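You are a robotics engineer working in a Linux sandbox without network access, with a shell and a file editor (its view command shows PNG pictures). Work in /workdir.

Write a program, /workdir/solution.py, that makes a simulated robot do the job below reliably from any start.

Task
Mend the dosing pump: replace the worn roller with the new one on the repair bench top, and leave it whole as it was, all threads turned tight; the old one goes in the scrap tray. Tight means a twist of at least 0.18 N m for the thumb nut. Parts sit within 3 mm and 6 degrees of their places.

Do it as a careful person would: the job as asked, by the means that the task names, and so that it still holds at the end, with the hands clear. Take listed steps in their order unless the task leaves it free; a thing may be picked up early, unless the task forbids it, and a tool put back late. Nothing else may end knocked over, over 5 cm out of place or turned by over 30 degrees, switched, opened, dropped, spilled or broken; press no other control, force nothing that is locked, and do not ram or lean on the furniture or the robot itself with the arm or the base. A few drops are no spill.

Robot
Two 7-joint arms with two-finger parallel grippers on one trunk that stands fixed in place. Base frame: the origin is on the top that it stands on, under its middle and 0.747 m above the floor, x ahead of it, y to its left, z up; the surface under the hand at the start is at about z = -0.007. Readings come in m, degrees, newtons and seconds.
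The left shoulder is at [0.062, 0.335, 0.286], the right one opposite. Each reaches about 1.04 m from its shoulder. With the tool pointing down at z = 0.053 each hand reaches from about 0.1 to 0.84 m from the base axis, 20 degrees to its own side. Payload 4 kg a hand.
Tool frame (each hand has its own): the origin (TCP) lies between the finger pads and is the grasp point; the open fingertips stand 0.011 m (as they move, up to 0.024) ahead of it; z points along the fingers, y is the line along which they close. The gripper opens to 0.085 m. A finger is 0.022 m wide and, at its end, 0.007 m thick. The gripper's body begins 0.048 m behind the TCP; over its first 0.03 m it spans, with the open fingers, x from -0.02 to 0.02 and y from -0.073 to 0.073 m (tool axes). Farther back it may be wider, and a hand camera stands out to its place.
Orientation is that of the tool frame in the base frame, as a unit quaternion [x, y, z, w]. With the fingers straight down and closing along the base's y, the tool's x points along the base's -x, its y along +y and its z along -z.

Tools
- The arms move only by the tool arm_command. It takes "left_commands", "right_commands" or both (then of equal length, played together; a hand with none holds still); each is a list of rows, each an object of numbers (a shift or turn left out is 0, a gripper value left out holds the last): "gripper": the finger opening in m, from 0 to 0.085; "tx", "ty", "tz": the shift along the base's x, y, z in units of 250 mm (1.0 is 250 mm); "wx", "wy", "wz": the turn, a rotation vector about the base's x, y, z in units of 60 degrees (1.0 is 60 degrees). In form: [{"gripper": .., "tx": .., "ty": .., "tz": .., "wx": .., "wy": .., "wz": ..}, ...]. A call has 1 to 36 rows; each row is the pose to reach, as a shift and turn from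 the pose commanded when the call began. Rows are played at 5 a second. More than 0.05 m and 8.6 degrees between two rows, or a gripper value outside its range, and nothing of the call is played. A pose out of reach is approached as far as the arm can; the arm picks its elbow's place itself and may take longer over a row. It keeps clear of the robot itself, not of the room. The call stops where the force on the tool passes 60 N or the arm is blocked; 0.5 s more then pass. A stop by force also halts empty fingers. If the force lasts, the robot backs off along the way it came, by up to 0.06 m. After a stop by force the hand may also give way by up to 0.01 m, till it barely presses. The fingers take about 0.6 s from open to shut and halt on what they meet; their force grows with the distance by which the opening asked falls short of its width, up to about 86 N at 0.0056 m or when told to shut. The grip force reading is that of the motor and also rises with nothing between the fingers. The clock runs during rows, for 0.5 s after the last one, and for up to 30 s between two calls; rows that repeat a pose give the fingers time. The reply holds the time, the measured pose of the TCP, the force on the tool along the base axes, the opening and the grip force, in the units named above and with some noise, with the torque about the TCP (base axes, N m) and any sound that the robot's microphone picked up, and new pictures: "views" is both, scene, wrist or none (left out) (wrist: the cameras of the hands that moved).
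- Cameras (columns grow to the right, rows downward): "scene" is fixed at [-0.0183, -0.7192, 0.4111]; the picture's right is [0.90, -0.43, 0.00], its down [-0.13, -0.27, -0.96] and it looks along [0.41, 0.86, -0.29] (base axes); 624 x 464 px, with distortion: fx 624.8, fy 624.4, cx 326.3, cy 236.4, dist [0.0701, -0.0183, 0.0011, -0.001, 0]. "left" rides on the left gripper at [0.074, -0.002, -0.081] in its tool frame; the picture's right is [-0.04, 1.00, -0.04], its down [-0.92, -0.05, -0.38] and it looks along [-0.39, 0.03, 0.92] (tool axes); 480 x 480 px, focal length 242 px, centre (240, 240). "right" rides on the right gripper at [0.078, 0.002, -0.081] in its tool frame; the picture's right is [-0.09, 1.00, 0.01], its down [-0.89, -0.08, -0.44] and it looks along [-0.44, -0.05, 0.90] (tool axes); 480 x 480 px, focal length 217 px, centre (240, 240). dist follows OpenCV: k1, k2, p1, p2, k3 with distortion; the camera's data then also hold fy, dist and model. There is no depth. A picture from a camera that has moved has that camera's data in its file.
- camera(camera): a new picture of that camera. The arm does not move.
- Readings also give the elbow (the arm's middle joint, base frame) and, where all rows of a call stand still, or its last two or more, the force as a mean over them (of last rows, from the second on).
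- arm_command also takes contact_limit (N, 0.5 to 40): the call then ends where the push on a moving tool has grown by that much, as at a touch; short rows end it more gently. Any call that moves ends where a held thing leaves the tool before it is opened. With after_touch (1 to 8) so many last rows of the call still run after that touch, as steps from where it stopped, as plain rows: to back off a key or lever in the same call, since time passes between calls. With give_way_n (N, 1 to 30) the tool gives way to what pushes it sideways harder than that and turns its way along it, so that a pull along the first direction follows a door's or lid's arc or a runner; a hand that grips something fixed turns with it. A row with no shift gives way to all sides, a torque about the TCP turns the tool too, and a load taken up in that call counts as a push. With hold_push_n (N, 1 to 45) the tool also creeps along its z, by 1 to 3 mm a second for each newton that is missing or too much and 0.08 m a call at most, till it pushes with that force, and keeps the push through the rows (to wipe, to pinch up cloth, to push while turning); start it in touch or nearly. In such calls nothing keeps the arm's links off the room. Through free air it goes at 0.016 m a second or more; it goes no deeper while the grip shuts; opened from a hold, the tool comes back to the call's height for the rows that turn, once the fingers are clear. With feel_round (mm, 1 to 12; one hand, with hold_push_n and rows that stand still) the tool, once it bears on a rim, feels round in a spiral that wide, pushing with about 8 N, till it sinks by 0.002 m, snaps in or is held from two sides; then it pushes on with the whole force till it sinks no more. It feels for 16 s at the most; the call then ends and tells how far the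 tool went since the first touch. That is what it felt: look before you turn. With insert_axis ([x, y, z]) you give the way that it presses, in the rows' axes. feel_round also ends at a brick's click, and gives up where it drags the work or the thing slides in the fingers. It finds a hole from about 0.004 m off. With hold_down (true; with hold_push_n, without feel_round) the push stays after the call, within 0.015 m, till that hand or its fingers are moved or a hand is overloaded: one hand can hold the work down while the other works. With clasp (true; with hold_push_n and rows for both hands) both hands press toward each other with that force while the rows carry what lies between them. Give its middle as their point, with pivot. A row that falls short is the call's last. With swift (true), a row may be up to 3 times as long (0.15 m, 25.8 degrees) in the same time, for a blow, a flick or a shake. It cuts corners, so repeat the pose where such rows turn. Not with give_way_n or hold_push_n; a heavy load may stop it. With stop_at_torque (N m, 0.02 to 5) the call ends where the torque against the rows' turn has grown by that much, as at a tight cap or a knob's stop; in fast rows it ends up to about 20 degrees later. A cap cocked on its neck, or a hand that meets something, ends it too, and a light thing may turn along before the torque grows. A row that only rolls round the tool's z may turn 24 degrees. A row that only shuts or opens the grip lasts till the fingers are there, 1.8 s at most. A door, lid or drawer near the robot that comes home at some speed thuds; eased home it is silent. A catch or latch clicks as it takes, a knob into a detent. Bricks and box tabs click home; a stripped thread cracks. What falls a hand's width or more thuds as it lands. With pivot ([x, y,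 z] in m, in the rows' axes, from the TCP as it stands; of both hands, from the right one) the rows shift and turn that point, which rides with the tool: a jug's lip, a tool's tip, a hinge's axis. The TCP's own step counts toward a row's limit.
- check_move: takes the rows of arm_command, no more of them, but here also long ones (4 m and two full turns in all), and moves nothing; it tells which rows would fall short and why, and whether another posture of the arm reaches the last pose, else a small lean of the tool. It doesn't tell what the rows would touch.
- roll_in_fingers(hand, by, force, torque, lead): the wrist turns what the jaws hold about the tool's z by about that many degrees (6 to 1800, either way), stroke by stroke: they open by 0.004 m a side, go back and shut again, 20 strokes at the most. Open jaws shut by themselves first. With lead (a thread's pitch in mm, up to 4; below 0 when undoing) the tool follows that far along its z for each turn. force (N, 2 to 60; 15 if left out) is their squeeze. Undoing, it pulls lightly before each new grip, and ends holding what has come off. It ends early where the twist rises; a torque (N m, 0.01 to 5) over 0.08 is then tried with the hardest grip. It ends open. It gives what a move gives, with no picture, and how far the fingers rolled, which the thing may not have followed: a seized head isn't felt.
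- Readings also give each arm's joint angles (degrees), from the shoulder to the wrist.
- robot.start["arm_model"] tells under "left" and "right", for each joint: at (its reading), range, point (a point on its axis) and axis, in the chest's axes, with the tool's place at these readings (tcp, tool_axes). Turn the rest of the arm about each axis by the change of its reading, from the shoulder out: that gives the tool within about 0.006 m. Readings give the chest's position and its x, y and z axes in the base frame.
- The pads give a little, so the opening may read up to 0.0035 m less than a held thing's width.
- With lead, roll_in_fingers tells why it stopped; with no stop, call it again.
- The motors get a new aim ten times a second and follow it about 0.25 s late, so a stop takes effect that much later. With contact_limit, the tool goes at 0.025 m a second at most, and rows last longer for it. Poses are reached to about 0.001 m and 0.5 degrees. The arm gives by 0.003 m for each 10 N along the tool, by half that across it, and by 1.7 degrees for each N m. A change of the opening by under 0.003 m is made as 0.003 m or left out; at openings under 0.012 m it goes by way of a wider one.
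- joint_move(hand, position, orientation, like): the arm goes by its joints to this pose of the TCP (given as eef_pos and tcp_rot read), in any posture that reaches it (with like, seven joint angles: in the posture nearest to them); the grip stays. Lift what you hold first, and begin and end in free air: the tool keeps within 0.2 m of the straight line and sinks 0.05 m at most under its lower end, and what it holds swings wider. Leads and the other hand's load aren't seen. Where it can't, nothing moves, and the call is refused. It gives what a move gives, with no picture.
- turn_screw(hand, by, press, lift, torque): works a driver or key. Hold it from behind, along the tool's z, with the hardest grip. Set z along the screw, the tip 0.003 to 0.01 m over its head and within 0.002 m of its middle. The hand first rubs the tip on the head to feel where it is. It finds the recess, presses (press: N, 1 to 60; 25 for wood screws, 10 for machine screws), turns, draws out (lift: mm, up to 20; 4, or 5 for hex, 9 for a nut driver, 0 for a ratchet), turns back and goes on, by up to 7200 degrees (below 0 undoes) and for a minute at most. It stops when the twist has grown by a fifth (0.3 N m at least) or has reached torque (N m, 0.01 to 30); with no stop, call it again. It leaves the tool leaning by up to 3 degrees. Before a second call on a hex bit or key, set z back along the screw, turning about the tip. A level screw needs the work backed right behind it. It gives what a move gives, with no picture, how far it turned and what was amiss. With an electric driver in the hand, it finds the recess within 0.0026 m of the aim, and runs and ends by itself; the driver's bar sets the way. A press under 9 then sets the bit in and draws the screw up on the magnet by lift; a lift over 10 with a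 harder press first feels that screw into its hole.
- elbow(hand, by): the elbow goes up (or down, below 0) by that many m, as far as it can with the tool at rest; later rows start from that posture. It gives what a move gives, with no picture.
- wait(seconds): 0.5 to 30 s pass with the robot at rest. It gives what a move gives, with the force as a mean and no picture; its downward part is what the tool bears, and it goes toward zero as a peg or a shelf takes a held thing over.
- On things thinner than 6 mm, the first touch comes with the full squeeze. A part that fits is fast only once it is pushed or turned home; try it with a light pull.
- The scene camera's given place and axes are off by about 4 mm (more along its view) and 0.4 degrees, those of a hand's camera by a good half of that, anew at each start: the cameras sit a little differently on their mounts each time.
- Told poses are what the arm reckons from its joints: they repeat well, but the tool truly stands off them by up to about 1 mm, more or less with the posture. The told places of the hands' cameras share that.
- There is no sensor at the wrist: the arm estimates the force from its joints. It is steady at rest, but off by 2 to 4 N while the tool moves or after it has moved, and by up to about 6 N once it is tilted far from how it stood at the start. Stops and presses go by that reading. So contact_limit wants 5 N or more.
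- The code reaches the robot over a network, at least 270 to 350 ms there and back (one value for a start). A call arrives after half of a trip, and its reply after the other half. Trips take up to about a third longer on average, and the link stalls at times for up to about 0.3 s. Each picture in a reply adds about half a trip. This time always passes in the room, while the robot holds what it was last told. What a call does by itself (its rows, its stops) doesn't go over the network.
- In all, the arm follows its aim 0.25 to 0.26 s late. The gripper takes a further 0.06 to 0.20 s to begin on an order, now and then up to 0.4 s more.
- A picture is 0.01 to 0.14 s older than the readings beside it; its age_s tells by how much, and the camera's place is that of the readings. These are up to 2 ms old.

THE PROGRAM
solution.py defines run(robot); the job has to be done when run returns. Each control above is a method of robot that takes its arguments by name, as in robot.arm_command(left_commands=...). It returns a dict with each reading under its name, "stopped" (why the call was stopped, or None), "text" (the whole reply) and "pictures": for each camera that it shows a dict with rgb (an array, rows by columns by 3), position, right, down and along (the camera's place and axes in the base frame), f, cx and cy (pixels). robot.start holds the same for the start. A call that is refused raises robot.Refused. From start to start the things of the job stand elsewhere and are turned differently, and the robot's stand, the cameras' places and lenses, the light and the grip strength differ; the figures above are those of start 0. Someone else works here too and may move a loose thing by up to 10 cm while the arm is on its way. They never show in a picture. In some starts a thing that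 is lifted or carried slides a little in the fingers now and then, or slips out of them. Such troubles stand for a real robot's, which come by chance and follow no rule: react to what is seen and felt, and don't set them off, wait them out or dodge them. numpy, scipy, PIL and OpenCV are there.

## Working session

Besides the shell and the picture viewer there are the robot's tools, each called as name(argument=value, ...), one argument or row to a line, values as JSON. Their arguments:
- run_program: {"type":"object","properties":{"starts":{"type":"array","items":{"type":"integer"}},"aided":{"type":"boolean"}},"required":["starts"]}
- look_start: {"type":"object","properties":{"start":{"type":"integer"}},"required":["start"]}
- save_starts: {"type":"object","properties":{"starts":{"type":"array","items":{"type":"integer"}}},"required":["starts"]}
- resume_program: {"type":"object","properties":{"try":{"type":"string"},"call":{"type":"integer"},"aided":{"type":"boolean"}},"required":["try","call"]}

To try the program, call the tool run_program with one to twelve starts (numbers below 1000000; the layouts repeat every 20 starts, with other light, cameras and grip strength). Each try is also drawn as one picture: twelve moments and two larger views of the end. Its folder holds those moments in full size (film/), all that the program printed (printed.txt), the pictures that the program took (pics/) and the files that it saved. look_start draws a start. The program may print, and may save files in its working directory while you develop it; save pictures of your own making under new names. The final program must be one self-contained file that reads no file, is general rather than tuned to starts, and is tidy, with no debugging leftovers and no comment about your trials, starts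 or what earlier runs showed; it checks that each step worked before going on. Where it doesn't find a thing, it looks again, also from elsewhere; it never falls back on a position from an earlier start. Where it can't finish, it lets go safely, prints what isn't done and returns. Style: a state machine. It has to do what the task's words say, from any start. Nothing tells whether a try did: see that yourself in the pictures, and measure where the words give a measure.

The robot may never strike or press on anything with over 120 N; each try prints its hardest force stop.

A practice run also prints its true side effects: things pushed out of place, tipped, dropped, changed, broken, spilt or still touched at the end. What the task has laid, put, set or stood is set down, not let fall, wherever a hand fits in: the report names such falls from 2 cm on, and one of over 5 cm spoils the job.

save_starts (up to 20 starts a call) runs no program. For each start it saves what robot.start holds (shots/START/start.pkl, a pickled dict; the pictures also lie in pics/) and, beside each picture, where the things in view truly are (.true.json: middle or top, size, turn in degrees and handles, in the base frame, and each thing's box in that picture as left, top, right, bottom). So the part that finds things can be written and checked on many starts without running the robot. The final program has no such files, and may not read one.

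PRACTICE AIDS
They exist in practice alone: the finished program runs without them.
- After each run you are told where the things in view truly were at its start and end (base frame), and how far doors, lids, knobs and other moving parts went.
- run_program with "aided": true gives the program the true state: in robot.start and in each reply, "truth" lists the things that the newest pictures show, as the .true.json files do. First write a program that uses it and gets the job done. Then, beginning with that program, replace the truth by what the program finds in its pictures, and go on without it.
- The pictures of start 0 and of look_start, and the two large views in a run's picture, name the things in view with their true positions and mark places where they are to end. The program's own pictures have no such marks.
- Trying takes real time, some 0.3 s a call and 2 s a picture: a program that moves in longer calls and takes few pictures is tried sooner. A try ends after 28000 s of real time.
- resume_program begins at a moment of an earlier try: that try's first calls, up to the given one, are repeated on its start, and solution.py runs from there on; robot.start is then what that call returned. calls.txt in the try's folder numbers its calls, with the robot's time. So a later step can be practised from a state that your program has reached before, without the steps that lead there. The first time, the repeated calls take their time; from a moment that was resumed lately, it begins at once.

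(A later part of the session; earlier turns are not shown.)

```bash
cd /workdir && cat src/b_model.py src/f_bench.py
```

```text
# ----------------------------------------------------------------------------------------------------------------------
# The pump and its parts. The pump's x points from its shaft toward the tube's ends.
# ----------------------------------------------------------------------------------------------------------------------

STUDS = [0.063 * unit(angle) for angle in (180, 60, -60)]
PINS = [0.0255 * unit(angle) for angle in (0, 120, -120)]
DECK = [Solid(0.0731, 0.0555, 0.0608)]
TUBE_ENDS = [Solid(0.0033, 0.0678, 0.0688, (0.068, side * 0.0215), (0.0837, side * 0.0215)) for side in (1, -1)]
FITTINGS = ([Solid(0.006, 0.061, 0.074, (0.057, side * 0.0215), (0.063, side * 0.0215)) for side in (1, -1)]
            + [Solid(0.004, 0.063, 0.093, stud) for stud in STUDS])
PUMP_BODY = ([Solid(0.074, 0.0, 0.061), Solid(0.048, 0.0, 0.07), Solid(0.004, 0.0, 0.117)] + TUBE_ENDS + FITTINGS
             + [Solid(0.02, 0.0, 0.05, (0.046, y), (-0.046, -y)) for y in (0.046, -0.046)]
             + [Solid(0.003, 0.0, 0.097, pin) for pin in PINS])
PUMP_BULK = [Solid(0.08, 0.0, 0.095), Solid(0.05, 0.0, 0.128)]
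WALL_HEIGHT, WALL_SPAN = 0.074, 0.07
WALL_SIDES = [-10, 0, 10, *range(120, 241, 10)]  # from these sides both fingers miss the gap in the rotor's wall
PUMP_HEIGHT = 0.127
PUMP_RADIUS = 0.118
THREAD_LEAD = 0.001
THREAD_LENGTH = 0.0055
TRAY_BULK = Solid(0.07, 0.0, 0.032)
TRAY_FLOOR = 0.004


class Kind:
    """What the parts of one kind look like and how they are held.

    The fingers hold a part by its top end, with their tips at the height hold over its foot. Entry is the way from the
    first touch of its pin to where it rests, and proud the way from there to its seat. Top is the point at which the
    shut fingers meet the resting part or its pin. Its shade shows at the radius core from its middle, and no more at
    the radius halo. A part with lobes has three of them; the others are round.
    """

    def __init__(self, name, solids, shade, core, halo, width, hold, entry, top,
                 proud=0.0, lobes=(), contrast=20.0, lying_tilt=90):
        self.name, self.solids, self.lobes = name, list(solids) + list(lobes), list(lobes)
        self.shade, self.core, self.halo, self.contrast = shade, core, halo, contrast
        self.width, self.hold, self.lying_tilt = width, hold, lying_tilt
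        self.entry, self.top, self.proud = entry, top, proud
        self.corners = np.vstack([solid.corners for solid in self.solids])
        self.height = self.corners[:, 2].max()
        self.middle = UP * (solids[0].low + solids[0].high) / 2
        self.radius = np.linalg.norm(self.corners - self.middle, axis=1).max()


NUT = Kind("thumb nut", [Solid(0.01235, 0.028, 0.0387), Solid(0.006, 0.0, 0.028)], "dark shade", core=0.005, halo=0.04,
           width=0.0244, hold=0.03, entry=0.007, top=0.041 * UP, proud=THREAD_LENGTH, lying_tilt=77)
COVER = Kind("cover", [Solid(0.0486, 0.0, 0.028), Solid(0.0168, 0.028, 0.053)], "haze shade", core=0.042, halo=0.055,
             width=0.0332, hold=0.038, entry=0.019, top=0.053 * UP, contrast=2.0,
             lobes=[Solid(0.009, 0.001, 0.005, stud) for stud in STUDS])
CAP = Kind("shaft cap", [Solid(0.0084, 0.0, 0.014)], "red shade", core=0.0056, halo=0.019,
           width=0.0167, hold=0.003, entry=0.008, top=0.014 * UP, proud=0.001)
PLATE = Kind("rotor plate", [Solid(0.0102, 0.0, 0.016)], "blue shade", core=0.007, halo=0.042,
             width=0.0204, hold=0.008, entry=0.026, top=1.1 * PINS[0] + 0.006 * UP,
             lobes=[Solid(0.0075, 0.0, 0.004, pin) for pin in PINS] + [Solid(0.004, 0.0, 0.004, b=pin) for pin in PINS])
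ROLLER = Kind("new roller", [Solid(0.0099, 0.0, 0.0255)], "pale shade", core=0.007, halo=0.024,
              width=0.0194, hold=0.014, entry=0.032, top=0.032 * UP)
WORN = Kind("worn roller", ROLLER.solids, "orange shade", core=0.007, halo=0.024,
            width=0.0194, hold=0.014, entry=0.032, top=0.032 * UP)


# ----------------------------------------------------------------------------------------------------------------------
# The workplace: where things are, and how the working arm gets about between them and looks at them
# ----------------------------------------------------------------------------------------------------------------------

SURVEY_HEIGHT = 0.38
NEAR, FAR = 0.115, 0.27


class Place(Enum):
    PUMP = "on the pump"
    LOOSE = "loose on its pin"
    BENCH = "upright on the bench"
    TRAY = "in the scrap tray"
    ASTRAY = "astray"


class Part:
    """A part, with its seat in the pump's frame. Its pose is where it was last known to be while off the pump."""

    def __init__(self, kind, seat, place=Place.PUMP):
        self.kind, self.seat, self.place = kind, seat, place
        self.pose = None
        self.slack = 0.0

    @property
    def mounted(self):
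        return self.place in (Place.PUMP, Place.LOOSE)

    def seated(self, pump):
        return pump * Pose(self.seat + self.slack * UP)

    def seen_at(self, pose):
        """Note this pose. Of the three turns that look alike with lobes, the nearest to the last one counts."""
        if self.kind.lobes:
            change = pose.yaw - self.pose.yaw
            pose = Pose(pose.pos, pose.rot * turn(wrap(change, 120) - change), pose.scale)
        self.pose = pose


class Workplace:
    def __init__(self):
        self.lead = self.arm = self.helper = self.room = self.pump = self.tray = None
        self.nuts = [Part(NUT, stud + 0.079 * UP) for stud in STUDS]
        self.cover, self.cap, self.plate = Part(COVER, 0.074 * UP), Part(CAP, 0.108 * UP), Part(PLATE, 0.091 * UP)
        self.worn, self.new = Part(WORN, PINS[0] + 0.065 * UP), Part(ROLLER, None, Place.ASTRAY)
        self.sound = [Part(ROLLER, pin + 0.065 * UP) for pin in PINS[1:]]
        self.parts = self.nuts + [self.cover, self.cap, self.plate, self.worn, self.new] + self.sound
        self.carried = self.held = None
        self.overview, self.unreached = [], []

    # Getting about

    def standing(self, but=None):
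        """The parts that are not in the hand, as far as their poses are known."""
        return [(part, part.seated(self.pump) if part.mounted else part.pose) for part in self.parts
                if part not in (but, self.carried) and (part.mounted or part.pose is not None)]

    def clearance(self, points, pump_solids, but=None):
        """The distance from each point to the nearest thing that stands on the bench."""
        things = [(self.pump, pump_solids), (Pose((0, 0, 0)), TRUNK), (Pose(self.tray), [TRAY_BULK])]
        things += [(pose, part.kind.solids) for part, pose in self.standing(but)]
        return np.minimum(self.room.air_radius(points), distance_to(things, points))

    def awkwardness(self, tools, opening, but=None):
        """What speaks against each of these poses: reach, lack of room, lean, twist, and failures to get near it."""
        spheres = hand_spheres(opening)
        hands = np.array([tool(spheres[:, :3]) for tool in tools])
        gaps = self.clearance(hands, PUMP_BODY, but) - spheres[:, 3]
        failures = sum(span(hands, goal(spheres[:, :3])).max(axis=1) < 0.07 for goal in self.unreached)
        twist = np.abs([wrap(tool.yaw - self.arm.outward(tool.pos)) for tool in tools])
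        lean = np.abs([tool_pitch(tool) for tool in tools])
        reach = np.array([self.arm.overreach(tool) for tool in tools])
        cramp = (np.maximum(0.002 + 0.3 * spheres[:, 3] - gaps, 0) / (0.2 * spheres[:, 3])).sum(axis=1)
        return ((reach / 0.004) ** 2 + (reach / 0.012) ** 6 + cramp + (lean > 1) + lean / 30 + 3 * failures
                + twist / 300 + np.maximum(twist - 85, 0) / 40 + np.maximum(twist - 135, 0))

    def stances(self, point, anchor, twists=range(-120, 121, 15), pitches=(-30, -20, -10, 0, 10, 20, 30, 40)):
        outward = self.arm.outward(point)
        return [tool_at(point, anchor, outward + twist, pitch) for twist in twists for pitch in pitches]

    def rest_pose(self):
        outward = self.arm.outward(self.pump.pos)
        return Pose(at_height(self.arm.shoulder + 0.42 * unit(outward), SURVEY_HEIGHT), tool_rot(outward))

    def arm_for(self, place):
        """The leading arm, unless only the other one gets at this place well."""
        return min((self.arm, self.helper), key=lambda arm: arm.strain(place) + 0.04 * (arm is not self.lead))

    def work_with(self, arm):
        """Let this arm do the work from now on, with the other out of its way."""
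        if arm is not self.arm:
            self.travel(self.arm.parked)
            self.arm, self.helper = arm, self.arm

    def travel(self, goal, opening=None):
        """Go to this pose. An arm that winds itself up on the way is set straight up in the air and goes again."""
        arm = self.arm
        self.unreached.append(goal)
        try:
            arm.move(*self.route(goal, opening))
        except Setback:
            if arm.stopped != OUT_OF_REACH and "robot's body" not in arm.stopped:
                raise
        if arm.stopped or arm.wound_up():
            arm.play(line(arm.aim, arm.eased(arm.aim.at(SURVEY_HEIGHT))))
            arm.adopt(self.rest_pose())
            arm.move(*self.route(goal, opening))
        self.unreached.pop()

    def swing(self, start, goal):
        """Poses on an arc round the shoulder, without heights. A steep lean is made and undone with no twist."""
        arm = self.arm
        ends = [(wrap(tool.yaw - arm.outward(tool.pos)), tool_pitch(tool)) for tool in (start, goal)]
        leaving, arriving = ([end] + [(0, end[1]), (0, 0)] * (end[1] > 25) for end in ends)
        knots = np.array(leaving + arriving[::-1])
        turned = np.r_[0, np.cumsum(np.linalg.norm(np.diff(knots, axis=0), axis=1) + 1e-6)]
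        count = int(max(span(start.pos, goal.pos) / 0.03, turned[-1] / 7.5)) + 2
        twists, pitches = (np.interp(np.linspace(0, turned[-1], count), turned, angles) for angles in knots.T)
        reaches = np.linspace(span(start.pos, arm.shoulder), span(goal.pos, arm.shoulder), count)
        outwards = np.linspace(arm.outward(start.pos), arm.outward(goal.pos), count)
        return [Pose(arm.shoulder + reach * unit(outward), tool_rot(outward + twist, pitch))
                for reach, outward, twist, pitch in zip(reaches, outwards, twists, pitches)]

    def route(self, goal, opening):
        """Poses and openings on the way to this pose, no higher than need be. Where it is cramped they end over it."""
        start = self.arm.aim
        way = self.swing(start, goal)
        least = self.least_heights(way, max(self.arm.opening, opening or 0))
        last = max(goal.pos[2], least[-1])
        least = ndimage.maximum_filter1d(least, 3)
        heights = np.minimum(np.maximum.accumulate(np.r_[start.pos[2], least])[1:],
                             np.maximum.accumulate(np.r_[last, least[::-1]])[:0:-1])
        index = np.arange(len(way))
        heights = np.max([heights - 0.03 * np.abs(index - k) for k in index], axis=1)
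        corners = [start] + [self.arm.eased(pose.at(height)) for pose, height in zip(way, heights)] + [goal.at(last)]
        poses = [pose for a, b in zip(corners, corners[1:]) for pose in line(a, b)]
        return poses, [None] * (len(poses) - 2) + [opening] * 2

    def least_heights(self, tools, opening):
        """For each of these poses, the height of the TCP from which on the hand and its load are clear of things."""
        if self.room is None:
            return np.full(len(tools), Room.TALLEST + 0.01)
        spheres = hand_spheres(opening)
        if self.carried:
            corners = self.held(self.carried.kind.corners[::7])
            spheres = np.vstack([spheres, np.c_[corners, np.full(len(corners), 0.003)]])
        levels = self.pump.pos[2] + np.arange(0.04, SURVEY_HEIGHT, 0.008)
        points = np.array([tool.at(0)(spheres[:, :3]) for tool in tools])[:, None] + levels[:, None, None] * UP
        gaps = np.minimum(self.clearance(points, PUMP_BULK), points[..., 2] - self.pump.pos[2] - 0.01) - spheres[:, 3]
        wrists = np.array([tool.at(0)(WRIST) for tool in tools])[:, None] + levels[:, None] * UP
        folded = np.linalg.norm(wrists - self.arm.shoulder, axis=-1) < 0.255
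        return np.where((gaps.min(axis=-1) < 0.01) | folded, levels + 0.008, levels[0]).max(axis=1)

    def ways_to_wall(self, opening):
        """The helper's ways to poses with its fingertips just over the wall round the rotor, the best first."""
        other = copy(self)
        other.arm = helper = self.helper
        working, helping = hand_spheres(self.arm.opening), hand_spheres(opening)
        ways, costs = [], []
        for side, pitch in product(WALL_SIDES, (-30, -40)):
            spot = self.pump(0.016 * unit(side) + WALL_HEIGHT * UP)
            tool = tool_at(spot, (0.011, 0, fingertip(opening)), self.pump.yaw + side, pitch)
            way, _ = other.route(tool * Pose(-0.12 * UP), opening)
            ways.append([helper.aim] + way + line(way[-1], tool.raised(0.012), 0.02))
            hands = np.array([pose(helping[:, None, :3]) for pose in ways[-1]])
            apart = np.linalg.norm(hands - self.arm.tool(working[:, :3]), axis=-1)
            gap = (apart - helping[:, 3:] - working[:, 3]).min()
            costs.append(other.awkwardness([tool.raised(0.004)], opening)[0] + 300 * max(0.03 - gap, 0)
                         + (max(map(helper.overreach, way)) / 0.004) ** 2)
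        return [ways[index] for index in np.argsort(costs)]

    def free_spots(self, part, count):
        """Places on the bare bench where this part can wait, the best first."""
        cells = at_height((0, 0), self.pump.pos[2]) + self.room.cells.reshape(-1, 3) * (1, 1, 0)
        radius, reach = part.kind.radius * self.pump.scale, span(cells, self.lead.shoulder)
        lacks = [radius + 0.045 - self.room.bare_radius(cells), 0.13 - self.room.air_radius(cells + 0.12 * UP),
                 0.17 + radius - span(cells, self.pump.pos), 0.11 + radius - span(cells, self.tray),
                 0.22 - span(cells, (0, 0)), 0.37 - reach, reach - 0.62,
                 np.abs(span(cells, self.arm.shoulder) - 0.5) - 0.13]
        lacks += [0.04 + radius + other.kind.radius - span(cells, pose.pos) for other, pose in self.standing(part)]
        cost = span(cells, self.pump.pos) + 0.3 * np.abs(reach - 0.5) + 20 * np.maximum(lacks, 0).sum(axis=0)
        spots = []
        for _ in range(count):
            spots.append(cells[np.argmin(cost)])
            cost[span(cells, spots[-1]) < 0.035] = np.inf
        return spots

    # Looking

    def look(self, point, distance=NEAR, twist=0, pitch=0):
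        """Take a picture of this point, with the wrist twisted and the tool pitched about as asked."""
        twists, pitches = range(twist - 90, twist + 91, 15), range(-20, 51, 10)
        tools = self.stances(point, (0.045, 0, distance), twists, pitches)
        astray = [abs(t - twist) / 30 + abs(p - pitch) / 4 for t in twists for p in pitches]
        awkward = (self.awkwardness(tools, WIDE_OPEN) if self.room
                   else np.array([600 * self.arm.overreach(tool) for tool in tools]))
        self.travel(tools[np.argmin(awkward + astray)], WIDE_OPEN)
        return self.arm.view()

    def look_at_pump(self, distance=NEAR, twist=0, pitch=0):
        return self.look(self.pump(0.075 * UP), distance, twist, pitch)

    def pump_outlines(self, pump, slacks):
        """The pump as its pose is told by: the nuts that are on it, the ends of the tube and the deck."""
        nuts = [(pump * Pose(nut.seat + slack * UP), NUT.solids, NUT.shade if nut.place is Place.PUMP else None)
                for nut, slack in zip(self.nuts, slacks) if nut.mounted]
        cover = [(self.cover.seated(pump), COVER.solids, None)] * self.cover.mounted
        return nuts + cover + [(pump, FITTINGS, None), (pump, TUBE_ENDS, "warm shade"), (pump, DECK, "green shade")]

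    def measure_pump(self, views, top=None):
        """Fit the pump's pose and scale, how far its nuts stand off their seats, and the camera's mount."""
        def unpack(values):
            return Pose(values[:3] - values[4] * PUMP_HEIGHT * UP, turn(values[3]), values[4]), values[5:8]

        guess = np.r_[self.pump(PUMP_HEIGHT * UP), self.pump.yaw, self.pump.scale, [nut.slack for nut in self.nuts],
                      self.arm.mount]
        spread = [0.01, 0.01, 0.01, 5, 0.05] + [0.001] * 3 + [0.002, 0.002, 0.005] + [0.004] * 3
        if top is not None:
            guess[2], spread[2] = top, 0.0001
        values, support = fit_outlines(views, lambda trial: (self.pump_outlines(*unpack(trial)), trial[8:]),
                                       guess, spread, (8, 6, 4, 2, 2))
        if min(support[-2:]) < 0.7:
            raise Setback("the pump's outline is not where it was expected")
        self.pump, slacks = unpack(values)
        self.arm.mount[:] = values[8:]
        for nut, slack in zip(self.nuts, slacks):
            nut.slack = slack

    def spot_pump(self, views, radius):
        bench = self.pump.pos[2]
        foot = spot_pump(views, spot_pump(views, self.pump.pos, radius, 0.01), 0.02, 0.002)
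        rough = Pose(at_height(foot, bench), None, self.pump.scale)
        self.pump = rough.turned(spot_pump_yaw(views, rough))

    def see_pump(self):
        """Find the pump anew, as it may have shifted, and return the picture."""
        def place(values):
            return Pose(at_height(values, self.pump.pos[2]), turn(values[2]), self.pump.scale)

        slacks = [nut.slack for nut in self.nuts]
        for twist in (0, 45, -45):
            view = self.look_at_pump(twist=twist)
            values, support = fit_outlines([view], lambda trial: (self.pump_outlines(place(trial), slacks), None),
                                           (*self.pump.pos[:2], self.pump.yaw), (0.01, 0.01, 5), (12, 8, 4, 2, 2))
            if min(support[-2:]) > 0.7:
                self.pump = place(values)
                return view
            self.spot_pump([self.look_at_pump(FAR, side) for side in (-60, 60)], 0.2)
        raise Setback("the pump is not to be seen")

    def see_tray(self):
        """Find the tray anew, as it may have been moved, and return the picture."""
        views = []
        for distance, twist in ((0.17, 0), (FAR, -60), (FAR, 60)):
            views.append(self.look(self.tray, distance, twist))
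            found = spot_trays(views, at_height(self.tray, self.pump.pos[2]), 0.2)
            if found:
                self.tray = found[0]
                return views[-1]
        raise Setback("the scrap tray is not to be seen")

    def map_bench(self):
        """Map the bench, with the first red patch as the tray that looks like it from near by as well."""
        views = [view for view in self.overview if view.mount is self.arm.mount]
        for place in spot_trays(self.overview, at_height(WORK_AREA, self.pump.pos[2]), 0.6):
            self.tray, self.room = place, Room(views, self.pump.pos, place)
            with suppress(Setback):
                self.see_tray()
                return
        raise Setback("the scrap tray is not to be seen")

    def unclaimed(self, part, middles):
        """Whether the other parts leave room for the middle of this one at each of these places."""
        return distance_to([(pose, other.kind.solids) for other, pose in self.standing(part)], middles) > 0.005

    def candidates(self, part, views, centre, radius):
        """Where the views show something like the middle of this part, the likeliest first."""
        kind, pump = part.kind, self.pump
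        bench = grid(at_height(centre, pump.pos[2]), radius, 0.004).reshape(-1, 3)
        on_pump = span(bench, pump.pos) < DECK[0].radius * pump.scale
        middles = np.vstack([bench[~on_pump] + z * UP for z in np.arange(0.01, kind.middle[2] + 0.006, 0.012)]
                            + [bench[on_pump] + z * pump.scale * UP for z in np.arange(0.072, 0.13, 0.01)])
        score = blob_score(views, kind, pump.scale, middles) * self.unclaimed(part, middles)
        in_the_open = self.room.by_bench(middles) & (span(middles, pump.pos) > PUMP_RADIUS)
        merit = score * np.where(in_the_open, 1.0, 0.7) / (1 + span(middles, centre))
        found = []
        while len(found) < 40 and score.max() > 0.2:
            found.append(np.argmax(score))
            score *= span(middles, middles[found[-1]]) > 0.02
        return [middles[index] for index in sorted(found, key=lambda index: -merit[index])]

    def make_out(self, part, views, middle):
        """The pose of a part that lies any way up with its middle near this point, or None if there is none."""
        kind, pump = part.kind, self.pump
        on_pump = middle[2] > pump.pos[2] + 0.05
        leaning = min(span(middle, pump.pos) - PUMP_RADIUS, span(middle, self.tray) - 0.075) < kind.radius
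        if kind.lobes:
            ways = [(yaw, 0) for yaw in range(0, 120, 15)]
        else:
            ways = [(0, 0)] + [(yaw, kind.lying_tilt) for yaw in range(0, 360, 30)] + [(0, 180)] * (kind is NUT)
        guesses = [centred(kind, pump.scale, middle, Rot.from_euler("ZY", way, degrees=True)) for way in ways]
        screens = [] if on_pump else [(pump, DECK + TUBE_ENDS, None)]
        fits = []
        for guess in guesses:
            if not on_pump:
                pose, support = fit_part(views, kind, guess.raised(pump.pos[2] - lowest(kind, guess)), screens)
                fits.append((pose, support + 0.05 + 0.03 * (pose.tilt < 1)))
            if leaning:
                fits.append(fit_part(views, kind, guess, screens, 0.008, 15.0))
        pose, support = max(fits, key=lambda fit: fit[1] * self.unclaimed(part, fit[0](kind.middle)))
        return pose if support > 0.72 else None

    def examine(self, part, place):
        """Look closely from three sides for a part at about this place. Tells whether it is there."""
        views = [self.look(place, NEAR, twist, pitch) for twist, pitch in ((-70, 20), (0, 0), (70, 20))]
        for middle in self.candidates(part, views, place, 0.04)[:3]:
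            pose = self.make_out(part, views, middle)
            if pose is not None:
                if part is self.cap and pose.tilt > 45:
                    end_on = wrap(bearing(pose.axis) - self.arm.outward(middle), 180)
                    views.append(self.look(middle, NEAR, round(end_on), 50))
                part.seen_at(cap_way_up(views, pose) if part is self.cap else pose)
                return True
        return False

    def stands(self, part):
        """Look whether the part stands upright on the bench where it is thought to."""
        guess = Pose(at_height(part.pose.pos, self.pump.pos[2]), turn(part.pose.yaw), self.pump.scale)
        views = [self.look(guess.pos + 0.02 * UP)]
        if part.kind.lobes:
            guess = Pose(guess.pos, turn(lobe_yaw(views, part.kind, fit_part(views, part.kind, guess)[0])), guess.scale)
        pose, support = fit_part(views, part.kind, guess)
        if part is self.cap:
            pose = cap_way_up(views, pose)
        if support < 0.6 or span(pose.pos, guess.pos) > 0.004 or pose.tilt > 90:
            return False
        part.seen_at(pose)
        return True

    def find(self, part):
        """Find a part that is astray: first round where it was last, then all over the bench."""
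        last = self.pump.pos if part.pose is None else at_height(part.pose.pos, self.pump.pos[2])
        views, tried = self.overview if part.pose is None else [], []
        round_pump = [self.pump.pos + 0.25 * unit(self.arm.outward(self.pump.pos) + angle) for angle in (90, 0, -90)]
        for point in [None] * bool(views) + [last, self.pump.pos] + round_pump:
            if point is not None:
                self.work_with(self.arm_for(point))
                views = [self.look(point + 0.05 * UP, FAR, twist, 10) for twist in (80, 0, -80)]
            fresh = [place for place in self.candidates(part, views, last, 0.55)
                     if self.arm_for(place).strain(place) < 0.1 and all(span(place, other) > 0.015 for other in tried)]
            for place in fresh[:3]:
                tried.append(place)
                self.work_with(self.arm_for(place))
                if self.examine(part, place):
                    return
        raise Setback("the %s is not to be seen" % part.kind.name)
```

```bash
cd /workdir && cat dev/spy.py dev/quiet.py dev/ed.py sn.sh f.sh tg.sh; ls runs | tail -5; diff -r src /tmp/src_044 && echo same
```

```text
# ---- development wrapper ----
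import builtins, time, pickle, traceback, re as _re
_T0=time.time()
def log(*a):
    with open('log.txt','a') as f: builtins.print(*a,file=f)
def print(*a): log('!!',*a); builtins.print(*[str(x)[:150] for x in a])
def mm(v): return '['+' '.join('%.1f'%(x*1000) for x in np.ravel(v))+']'
class Spy:
    def __init__(s,robot): s.r=robot;s.start=robot.start;s.Refused=robot.Refused;s.n=0;s.truth=robot.start.get('truth',[]);s.hook=None
    def __getattr__(s,name):
        def call(**k):
            if time.time()-_T0>9000 or s.n>1000: raise SystemExit('practice cap')
            s.n+=1;o=getattr(s.r,name)(**k);s.truth=o.get('truth',s.truth)
            h=k.get('hand') or k.get('camera') or ('left' if 'left_commands' in k else 'right')
            if name=='camera': log(' ',s.n,'PIC',h);return o
            t=Pose(o[h+'_eef_pos'],Rot.from_quat(o[h+'_tcp_rot']))
            sh=np.array([0.062,0.335 if h=='left' else -0.335,0.286])
            who='<'.join(f.name for f in traceback.extract_stack()[-2:-6:-1] if f.name not in('play','move','run','wrapped','<listcomp>'))
            ex=[l[:90] for l in o['text'].split('\n') if not l.startswith(('left_','right_','chest','time','left joints','right joints','stops so far','stopped'))]
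            if 'tight' in who or 'wrench' in who:
                nn=[x for x in s.truth if x['name']=='thumb nut' and span(x['centre'],t.pos)<0.02];pp=[x for x in s.truth if x['name']=='pump body']
                if nn and pp: ex=['NUT%.0f PUMP%.0f'%(wrap(nn[0]['yaw']-pp[0]['yaw']),pp[0]['yaw'])]+ex
            log(' ',s.n,who,len(k.get(h+'_commands',[])),'t%.0f'%o['time_s'],mm(t.pos),'h%.1f p%.0f w%.1f g%.0f'%(t.yaw,tool_pitch(t),o[h+'_gripper_width']*1e3,o[h+'_gripper_force']),'F[%.0f %.0f %.0f]'%tuple(o[h+'_force']),'T%.2f'%o[h+'_torque'][2],'q'+','.join('%.0f'%q for q in o[h+'_joint angles']),'e%.0f'%(100*(np.array(o[h+'_elbow'])-sh)@unit(bearing(t.pos-sh)+90)),_re.sub(r'stopped in row (\d+) \(\w+ hand\): the force on the tool changed by as much.*',r'TOUCH\1',o['stopped'] or '')[:110],*ex)
            return o
        return call
TN={'thumb nut':'thumb nut','cover':'pump cover','shaft cap':'shaft cap','rotor plate':'rotor plate','new roller':'roller','worn roller':'worn roller'}
def instrument(job,spy):
    def true(name,pos):
        c=[t for t in spy.truth if t['name']==name and 'centre' in t]
        if not c: return ''
        t=min(c,key=lambda t:np.linalg.norm(np.array(t['centre'])-pos));return '| true %s y%s t%s z%s'%(mm(t['centre'][:2]),t['yaw'],t['tilt'],t['foot_top_z'])
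    def after(name,f):
        g=getattr(job,name)
        def wrapped(*a,**k):
            r=g(*a,**k);f(r,*a);return r
        setattr(job,name,wrapped)
    pump=lambda *a:log(' = pump',mm(job.pump.pos),'y%.2f s%.4f'%(wrap(job.pump.yaw+90),job.pump.scale),mm([n.slack for n in job.nuts]),mm(job.arm.mount[:3]),true('pump body',job.pump.pos))
    after('measure_pump',pump);after('see_pump',pump)
    for nm in ('examine','stands'): after(nm,lambda r,p,*a:log(' = part',p.kind.name,r,p.place.name,*((mm(p.pose.pos),'y%.1f t%.0f ax%.0f'%(wrap(p.pose.yaw+90),p.pose.tilt,bearing(p.pose.axis)),true(TN[p.kind.name],p.pose.pos)) if p.pose else ())))
    after('feel_top',lambda r,p:log(' = top %.1f (%+.1f)'%(r*1e3,(r-p[2])*1e3),true(TN[job.part.kind.name] if job.part else 'pump cover',p)))
    for arm in job.arms:
        def mk(arm,g):
            def wrapped():
                v=g()
                with open('views.pkl','ab') as f: pickle.dump(dict(n=spy.n,hand=arm.hand,tool=_p(arm.tool),opening=arm.opening,mount=arm.mount.tolist(),pump=_p(job.pump),truth=spy.truth,part=job.parts.index(job.part) if job.part else None,who=[f.name for f in traceback.extract_stack()],parts=_parts(job)),f)
                return v
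            return wrapped
        arm.view=mk(arm,arm.view)
    for st in State:
        if st is State.END: continue
        def make(st,g):
            def wrapped():
                log('#',st.name,job.part.kind.name if job.part else '','call',spy.n,'real %.0f'%(time.time()-_T0))
                if st is State.NEXT_STEP: save(job,spy)
                return g()
            return wrapped
        setattr(job,st.name.lower(),make(st,getattr(job,st.name.lower())))
def _p(p): return None if p is None else (p.pos.tolist(),p.rot.as_quat().tolist(),float(p.scale))
def _u(p): return None if p is None else Pose(p[0],Rot.from_quat(p[1]),p[2])
def _parts(job): return [(None if p.seat is None else p.seat.tolist(),p.place.name,_p(p.pose),float(p.slack)) for p in job.parts]
def save(job,spy):
    d=dict(n=spy.n,hand=job.lead.hand,mount=job.lead.mount.tolist(),aim=_p(job.lead.aim),pump=_p(job.pump),tray=job.tray.tolist(),z=float(job.room.cells[0,0,2]),bare=(job.room.bare*500).astype(np.uint8).tobytes(),h=(job.room.air==0).sum(-1).astype(np.uint8).tobytes(),
        parts=_parts(job),steps=[(job.parts.index(p),g.name) for p,g in job.steps])
    with open('states.pkl','ab') as f: pickle.dump(d,f)
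def restore(job,spy,d):
    spy.n=d['n'];job.arm=[a for a in job.arms if a.hand==d['hand']][0];job.lead=job.arm;job.helper=[a for a in job.arms if a is not job.arm][0];job.arm.mount[:]=d['mount'];job.arm.aim=_u(d['aim']);job.arm.samples=8;job.pump=_u(d['pump']);job.tray=np.array(d['tray'])
    R=job.room=Room.__new__(Room);R.cells=grid(at_height(WORK_AREA,d['z']),0.65,R.STEP);sh=R.cells.shape[:2];R.bare=np.frombuffer(d['bare'],np.uint8).reshape(sh)/500
    R.air=ndimage.distance_transform_edt(np.arange(50)>=np.frombuffer(d['h'],np.uint8).reshape(sh)[...,None])*R.STEP
    for p,(seat,place,pose,slack) in zip(job.parts,d['parts']): p.seat=None if seat is None else np.array(seat);p.place=Place[place];p.pose=_u(pose);p.slack=slack
    job.steps=[(job.parts[i],Place[g]) for i,g in d['steps']];job.survey=lambda:State.NEXT_STEP
SAVED=None
def tweak(job,spy): pass
def run(robot):
    spy=Spy(robot);job=Job(spy);instrument(job,spy)
    if SAVED: restore(job,spy,pickle.loads(__import__('zlib').decompress(__import__('base64').b64decode(SAVED))))
    tweak(job,spy)
    try: job.run()
    except Exception: log(traceback.format_exc());raise
def print(*a): log('!!',*a)
def sub(f,a,b):
    f='/workdir/src/'+f if not f.startswith(('/','dev/')) else f
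    s=open(f).read(); assert s.count(a)==1,(f,a,s.count(a)); open(f,'w').write(s.replace(a,b))
#!/bin/bash
for r in "$@"; do echo "== $r adopt $(grep -c adopt runs/$r/log.txt) $(grep '^#' runs/$r/log.txt | tail -1)"; grep -E "^!!|Error|stopped|out of reach|thud|crack" runs/$r/log.txt | grep -v "tighten" | cut -c1-150 | head -${N:-14}; done
#!/bin/bash
sed -E 's/ q[-0-9,]+ e/ e/; s/stopped in row/ST/; s/\((left|right) hand\)//; s/; the commanded.*//; s/ t[0-9]+ \[/ [/; s/ T-?0\.[0-9]+//' | cut -c1-${W:-170}
#!/bin/bash
for r in "$@"; do echo "== $r"; awk '/# SCREW_ON/{c=1} c' runs/$r/log.txt | grep -E "^ = pump|roll<|wrench<[a-z_<]* ([5-9]|[1-9][0-9]) |^!!|^ = top" | sed -E 's/ q[-0-9,]+ e[-0-9]+//; s/the twist at the wrist rose to the torque asked for/ROSE/; s/\((left|right) hand\): the torque grew.*//; s/ s[01]\.[0-9]+ .*//; s/ t[0-9]+ \[/ [/; s/wrench<turn_firmly<tighten/W/; s/\| true.*//' | cut -c1-150 | head -${N:-60}; done
045_start140
045_start143
045_start145
045_start76
046_start100
same
```

```bash
cd /workdir && cat solution.py; cat runs/046_start100/printed.txt | cut -c1-1500; N=30 ./tg.sh 045_start135 045_start121 | cut -c1-200
```

```text
def run(robot):
    o=robot.roll_in_fingers(hand='right',by=12,lead=1.0,torque=0.2);print({k:v for k,v in o.items() if 'finger' in k or 'stroke' in k})
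{'fingers rolled': 12.0, 'strokes': 1}
== 045_start135
  342 roll<tighten 0 [437.8 -123.9 132.3] h-79.7 p-0 w37.2 g0 F[2 0 -1] T-0.10 ROSE NUT-26 PUMP-3 fingers rolled: 416.0 strokes: 4
  346 wrench<tighten 17 [438.4 -124.7 132.0] h-2.1 p0 w24.8 g65 F[-5 -3 23] T0.38  NUT-55 PUMP-3
  348 roll<tighten 0 [438.3 -124.6 131.8] h-2.7 p0 w37.6 g0 F[2 -0 0] T-0.09 ROSE NUT-56 PUMP-3 fingers rolled: 0.0 strokes: 2
 = pump [496.1 -95.2 -4.1] y-3.30
 = pump [496.0 -95.1 -4.1] y-3.24
 = top 124.3 (-0.6) 
  376 roll<tighten 0 [550.6 -130.7 132.9] h-83.1 p0 w36.4 g0 F[2 0 1] T0.01 ROSE NUT-24 PUMP-3 fingers rolled: 421.0 strokes: 4
  380 wrench<tighten 17 [550.4 -130.3 131.7] h-8.3 p0 w25.2 g65 F[-4 -3 22] T0.32  NUT-54 PUMP-3
  382 roll<tighten 0 [550.3 -130.4 131.5] h-22.4 p0 w36.4 g0 F[1 0 1] T0.05  NUT-66 PUMP-3 fingers rolled: 12.0 strokes: 1
 = pump [496.3 -95.2 -4.1] y-3.23
  389 roll<tighten 0 [550.7 -131.0 131.8] h105.5 p-0 w36.4 g0 F[2 0 -0] T-0.09 ROSE NUT-62 PUMP-3 fingers rolled: 0.0 strokes: 2
  393 wrench<tighten 17 [551.6 -130.5 131.0] h1.6 p0 w25.2 g64 F[2 2 -0] T-0.13 stopped in row 13 
  395 roll<tighten 0 [551.6 -130.7 130.6] h0.1 p0 w37.6 g0 F[2 0 -0] T-0.06 ROSE NUT-75 PUMP-3 fingers rolled: 0.0 strokes: 2
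 = pump [496.2 -95.1 -4.1] y-3.33
 = pump [496.2 -95.1 -4.1] y-3.39
 = top 124.2 (-0.7) 
  425 roll<tighten 0 [500.2 -30.9 131.3] h-79.4 p0 w37.6 g0 F[1 1 1] T0.05 ROSE NUT-25 PUMP-3 fingers rolled: 421.0 strokes: 4
  429 wrench<tighten 17 [500.5 -30.3 132.3] h3.9 p0 w24.8 g65 F[-1 -2 18] T0.38  NUT-51 PUMP-3
  431 roll<tighten 0 [500.7 -30.4 132.0] h1.7 p-0 w37.6 g0 F[2 -1 2] T0.02 ROSE NUT-54 PUMP-3 fingers rolled: 0.0 strokes: 2
 = pump [496.3 -95.2 -4.1] y-3.43
 = pump [496.4 -95.1 -2.0] y-3.46
!! The pump is mended and the worn roller is scrapped.
== 045_start121
  283 roll<tighten 0 [595.8 33.3 123.5] h-36.8 p-0 w35.1 g0 F[0 -3 1] T0.03 ROSE NUT-43 PUMP-169 fingers rolled: 440.0 strokes: 5
  287 wrench<tighten 17 [596.4 31.7 121.4] h-61.0 p0 w23.7 g41 F[-1 0 13] T0.38  NUT-60 PUMP-169
  289 roll<tighten 0 [596.0 32.1 121.3] h-63.2 p0 w35.7 g0 F[1 -1 -0] T0.09 ROSE NUT-63 PUMP-169 fingers rolled: 1.0 strokes: 2
 = pump [548.6 -6.8 -7.4] y-169.19
 = pump [548.8 -7.0 -7.4] y-169.35
 = top 114.0 (-0.5) 
  317 roll<tighten 0 [491.1 13.6 123.4] h-160.4 p-0 w35.7 g0 F[0 -1 1] T0.06 ROSE NUT-45 PUMP-170 fingers rolled: 431.0 strokes: 4
  321 wrench<tighten 17 [491.8 12.6 121.2] h-68.1 p1 w24.0 g41 F[-4 4 14] T0.28  NUT-65 PUMP-169
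  323 roll<tighten 0 [491.6 13.1 121.1] h-69.8 p0 w35.7 g0 F[-1 -1 -0] T0.08 ROSE NUT-69 PUMP-170 fingers rolled: 1.0 strokes: 2
 = pump [549.1 -6.4 -7.4] y-169.77
 = pump [548.9 -6.7 -7.4] y-169.84
 = top 114.0 (-0.5) 
  351 roll<tighten 0 [559.4 -66.8 122.2] h-44.0 p-0 w35.7 g0 F[-1 -2 -0] T0.13 ROSE NUT-29 PUMP-170 fingers rolled: 443.0 strokes: 5
  355 wrench<tighten 17 [560.0 -68.1 121.3] h-70.3 p1 w23.7 g41 F[-3 -1 10] T0.33  NUT-46 PUMP-170
  357 roll<tighten 0 [559.1 -68.2 121.1] h-73.3 p0 w35.7 g0 F[-2 -1 -1] T0.05 ROSE NUT-49 PUMP-170 fingers rolled: 1.0 strokes: 2
 = pump [548.2 -5.6 -7.4] y-170.34
 = pump [548.3 -5.9 -8.1] y-170.22
!! The pump is mended and the worn roller is scrapped.
```

```bash
cd /workdir && awk '/# UNSNAP/{c=1} /# SET_DOWN shaft/{c=0} c' runs/045_start129/log.txt | W=200 ./f.sh | head -120
```

```text
# UNSNAP shaft cap call 145 real 709
  146 pull<unsnap 2 [554.4 25.9 130.0] h-32.2 p0 w16.8 g44 F[3 -2 -6] e10 
  147 pull<unsnap 2 [554.0 26.4 130.3] h-32.3 p0 w16.8 g44 F[1 -0 -14] e10 
  148 pull<unsnap 2 [554.3 25.8 132.3] h-32.2 p-0 w16.8 g44 F[2 0 -16] e10 
  149 pull<unsnap 5 [554.9 25.3 130.0] h-32.2 p0 w16.8 g44 F[-1 1 -5] e10 
# BRACE shaft cap call 149 real 720
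  150 grip<let_go<brace 1 [555.1 25.1 130.5] h-32.2 p0 w28.4 g0 F[1 0 -1] e10 
  151 let_go<brace 3 [554.7 25.0 155.0] h-32.3 p0 w28.4 g0 F[2 0 -1] e10 
  152 travel<look 4 [516.1 49.8 184.1] h-32.2 p0 w85.2 g0 F[1 0 -1] e10 
  153 PIC left
 = pump [555.2 25.1 -6.3] y168.17 s1.0049 [0.0 0.0 0.0] [1.2 -1.6 4.0] | true [556.0 27.0] y168.0 t0 z[-0.006, 0.112]
  154 travel<straddle 7 [545.6 31.9 153.4] h-32.1 p30 w30.8 g0 F[-0 -1 -1] e7 
  155 feel<straddle<brace 2 [544.9 31.5 127.4] h-32.2 p30 w30.8 g0 F[1 0 -0] e5 
  156 raise_elbow<brace 0 [545.1 31.3 127.7] h-32.2 p30 w30.8 g0 F[-1 1 -0] e24 
  157 grip<squeeze<brace 1 [544.8 31.2 127.7] h-32.2 p30 w16.8 g43 F[-1 0 -0] e23 
# HOLD_DOWN shaft cap call 157 real 729
  158 grip<hold_down 1 [199.7 -649.8 399.8] h-150.3 p0 w70.4 g0 F[-1 0 2] e2 
  159 go_in<hold_down 36 [581.2 -9.1 126.5] h-52.2 p-40 w70.4 g0 F[1 2 2] e-12 
  160 go_in<hold_down 2 [565.0 11.7 99.2] h-52.1 p-40 w70.4 g0 F[-0 0 1] e-12 
  161 feel<touch<hold_down 1 [565.4 11.3 93.4] h-52.1 p-40 w70.4 g0 F[0 0 1] e-12 
  162 feel<touch<hold_down 12 [565.8 11.8 84.6] h-51.8 p-40 w70.0 g0 F[0 1 1] e-12 TOUCH12
  163 bear_down<hold_down 4 [565.8 12.3 83.8] h-52.0 p-40 w71.2 g3 F[-3 -1 17] e-12 
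  164 bear_down<hold_down 3 [566.6 12.1 84.2] h-52.0 p-41 w70.0 g9 F[-3 -2 28] e-12 
  165 bear_down<hold_down 2 [566.7 12.2 84.1] h-52.0 p-41 w70.4 g10 F[-4 -2 34] e-12 
  166 bear_down<hold_down 2 [566.7 12.2 84.1] h-52.0 p-41 w70.4 g10 F[-2 -1 37] e-12 
  167 bear_down<hold_down 1 [566.7 12.3 84.0] h-51.9 p-41 w70.4 g11 F[-2 -0 41] e-12 
  168 bear_down<hold_down 1 [569.8 13.6 82.2] h-47.9 p-40 w66.8 g0 F[-0 -1 6] e-13 ST 1 : the held thing left the tool
  169 pull<hold_down 2 [544.9 31.2 127.8] h-32.2 p30 w16.8 g44 F[-0 -1 -7] e23 
  170 pull<hold_down 2 [544.9 31.5 127.8] h-32.2 p30 w16.8 g44 F[-1 0 -16] e23 
  171 pull<hold_down 2 [545.4 31.6 128.8] h-32.2 p29 w16.8 g44 F[-1 1 -19] e23 
  172 pull<hold_down 2 [545.3 30.8 130.8] h-32.1 p29 w16.8 g44 F[1 -1 -23] e23 
  173 pull<hold_down 2 [545.2 31.4 132.3] h-32.1 p29 w16.8 g44 F[1 -1 -26] e23 
  174 pull<hold_down 8 [545.1 30.8 127.9] h-32.2 p30 w16.8 g44 F[-2 2 -9] e23 
!! HOLD_DOWN: the shaft cap does not come off
# BACK_OFF shaft cap call 174 real 829
  175 grip<let_go<back_off 1 [545.1 30.5 128.4] h-32.0 p30 w28.4 g0 F[1 -2 -1] e23 
  176 let_go<back_off 3 [545.4 31.6 152.7] h-31.9 p30 w28.4 g0 F[0 -1 -1] e23 
  177 back_off 1 [528.0 42.1 186.9] h-32.3 p30 w28.4 g0 F[0 -1 -1] e23 
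  178 go_back<back_off 36 [249.4 -646.4 334.7] h-142.7 p-3 w69.2 g0 F[0 -1 0] e2 
  179 go_back<back_off 4 [198.2 -647.8 396.9] h-150.5 p0 w69.2 g0 F[1 -1 1] e1 
# NEXT_STEP shaft cap call 179 real 849
# GRIP_ON_PUMP shaft cap call 179 real 849
  180 travel<look 7 [516.3 49.1 184.0] h-32.4 p0 w84.8 g0 F[2 0 0] e20 
  181 travel<look<look_at_pump 5 [517.7 48.8 378.3] h-32.4 p0 w84.8 g0 F[2 0 -0] e13 
  182 adopt<travel<look<look_at_pump 0 [417.4 111.8 379.0] h-32.2 p-0 w84.8 g0 F[2 0 -1] e0 
  183 travel<look 10 [517.4 48.9 185.2] h-32.2 p0 w84.8 g0 F[2 0 -0] e0 
  184 PIC left
 = pump [555.3 24.8 -6.3] y166.84 s1.0049 [0.0 0.0 0.0] [1.2 -1.6 4.0] | true [556.0 26.0] y167.0 t0 z[-0.006, 0.112]
  185 travel<straddle 4 [555.2 24.8 155.4] h-32.2 p-0 w30.4 g0 F[2 1 0] e0 
  186 feel<straddle<grip_on_pump 2 [555.4 25.3 130.1] h-32.2 p-0 w30.4 g0 F[2 1 -1] e0 
  187 grip<squeeze<grip_on_pump 1 [555.1 24.9 130.3] h-32.2 p-0 w16.4 g44 F[1 -0 -1] e-0 
# UNSNAP shaft cap call 187 real 858
# BRACE shaft cap call 187 real 858
  188 grip<let_go<brace 1 [555.1 24.9 130.2] h-32.2 p-0 w28.4 g0 F[2 1 -1] e-0 
  189 let_go<brace 3 [555.4 24.7 155.3] h-32.2 p-0 w28.4 g0 F[1 0 -1] e0 
  190 travel<look 4 [516.5 48.9 183.9] h-32.2 p0 w84.8 g0 F[1 1 -2] e0 
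  191 PIC left
 = pump [555.3 24.7 -6.3] y166.87 s1.0049 [0.0 0.0 0.0] [1.2 -1.6 4.0] | true [556.0 26.0] y167.0 t0 z[-0.006, 0.112]
  192 travel<straddle 7 [545.0 31.2 153.4] h-32.3 p30 w30.4 g0 F[1 0 0] e0 
  193 feel<straddle<brace 2 [545.2 31.1 128.1] h-32.3 p30 w30.4 g0 F[0 0 -0] e1 
  194 raise_elbow<brace 0 [545.1 31.4 128.0] h-32.2 p30 w30.4 g0 F[1 0 -1] e24 
  195 grip<squeeze<brace 1 [544.8 30.9 128.1] h-32.4 p30 w16.8 g44 F[0 -1 -1] e23 
# HOLD_DOWN shaft cap call 195 real 867
  196 grip<hold_down 1 [198.9 -647.8 396.6] h-150.5 p0 w69.2 g0 F[1 -1 1] e1 
  197 go_in<hold_down 36 [567.5 -0.4 109.8] h-63.5 p-40 w69.2 g0 F[1 -1 1] e-13 
  198 go_in<hold_down 1 [562.2 11.0 97.2] h-63.6 p-40 w69.2 g0 F[0 -1 0] e-13 
  199 feel<touch<hold_down 1 [561.8 10.9 92.4] h-63.7 p-40 w69.2 g0 F[0 -0 1] e-13 
  200 feel<touch<hold_down 12 [562.1 10.9 84.7] h-63.5 p-40 w69.2 g0 F[-1 -2 2] e-13 TOUCH11
  201 bear_down<hold_down 4 [562.7 11.3 84.1] h-63.3 p-40 w70.4 g5 F[-4 -4 18] e-13 
  202 bear_down<hold_down 3 [562.9 11.5 83.9] h-63.3 p-41 w71.2 g8 F[-4 -4 28] e-13 
  203 bear_down<hold_down 2 [561.9 12.7 82.1] h-63.3 p-41 w76.8 g0 F[-3 1 28] e-13 
  204 bear_down<hold_down 2 [562.3 11.8 83.0] h-63.5 p-41 w73.6 g15 F[-4 -4 42] e-13 
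  205 bear_down<hold_down 1 [562.3 11.8 83.0] h-63.5 p-41 w73.6 g15 F[-4 -3 43] e-13 
  206 bear_down<hold_down 1 [562.2 11.7 83.0] h-63.5 p-41 w73.6 g15 F[-3 -3 43] e-13 
  207 pull<hold_down 2 [544.9 30.9 128.2] h-32.4 p30 w16.8 g43 F[2 -1 -8] e23 
  208 pull<hold_down 2 [545.0 30.8 128.2] h-32.4 p30 w16.8 g44 F[1 -1 -17] e23 
  209 pull<hold_down 2 [545.1 30.8 128.3] h-32.3 p29 w16.8 g44 F[0 -0 -23] e23 
  210 pull<hold_down 2 [545.2 30.8 128.4] h-32.2 p29 w16.8 g44 F[1 -2 -29] e23 
  211 pull<hold_down 2 [545.2 30.8 128.5] h-32.1 p29 w16.8 g43 F[3 -4 -34] e23 
  212 pull<hold_down 2 [545.5 31.5 128.6] h-32.0 p29 w16.8 g44 F[4 -4 -38] e23 
  213 pull<hold_down 2 [544.2 31.8 147.3] h-32.3 p30 w16.8 g44 F[1 -0 -1] e23  heard: pop
  214 go_back<hold_down 36 [561.2 8.4 85.8] h-63.3 p-40 w61.6 g4 F[-1 -3 5] e-13 ST 5 : the held thing left the tool
  215 go_back<hold_down 36 [227.0 -646.3 334.7] h-146.0 p-2 w70.4 g0 F[-0 -0 3] e2 
  216 go_back<hold_down 3 [200.7 -647.1 397.6] h-149.8 p0 w70.4 g0 F[0 0 0] e1 
  217 raise_elbow<hold_down 0 [544.3 31.9 147.0] h-32.3 p30 w16.8 g44 F[1 -1 -1] e2 
# DRAW_OFF shaft cap call 217 real 970
  218 feel<draw_off 5 [545.5 31.1 156.4] h-32.3 p30 w16.8 g44 F[0 -1 -1] e2 
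  219 feel<draw_off 4 [544.8 30.9 167.0] h-32.3 p30 w16.8 g44 F[1 -1 -0] e2 
```

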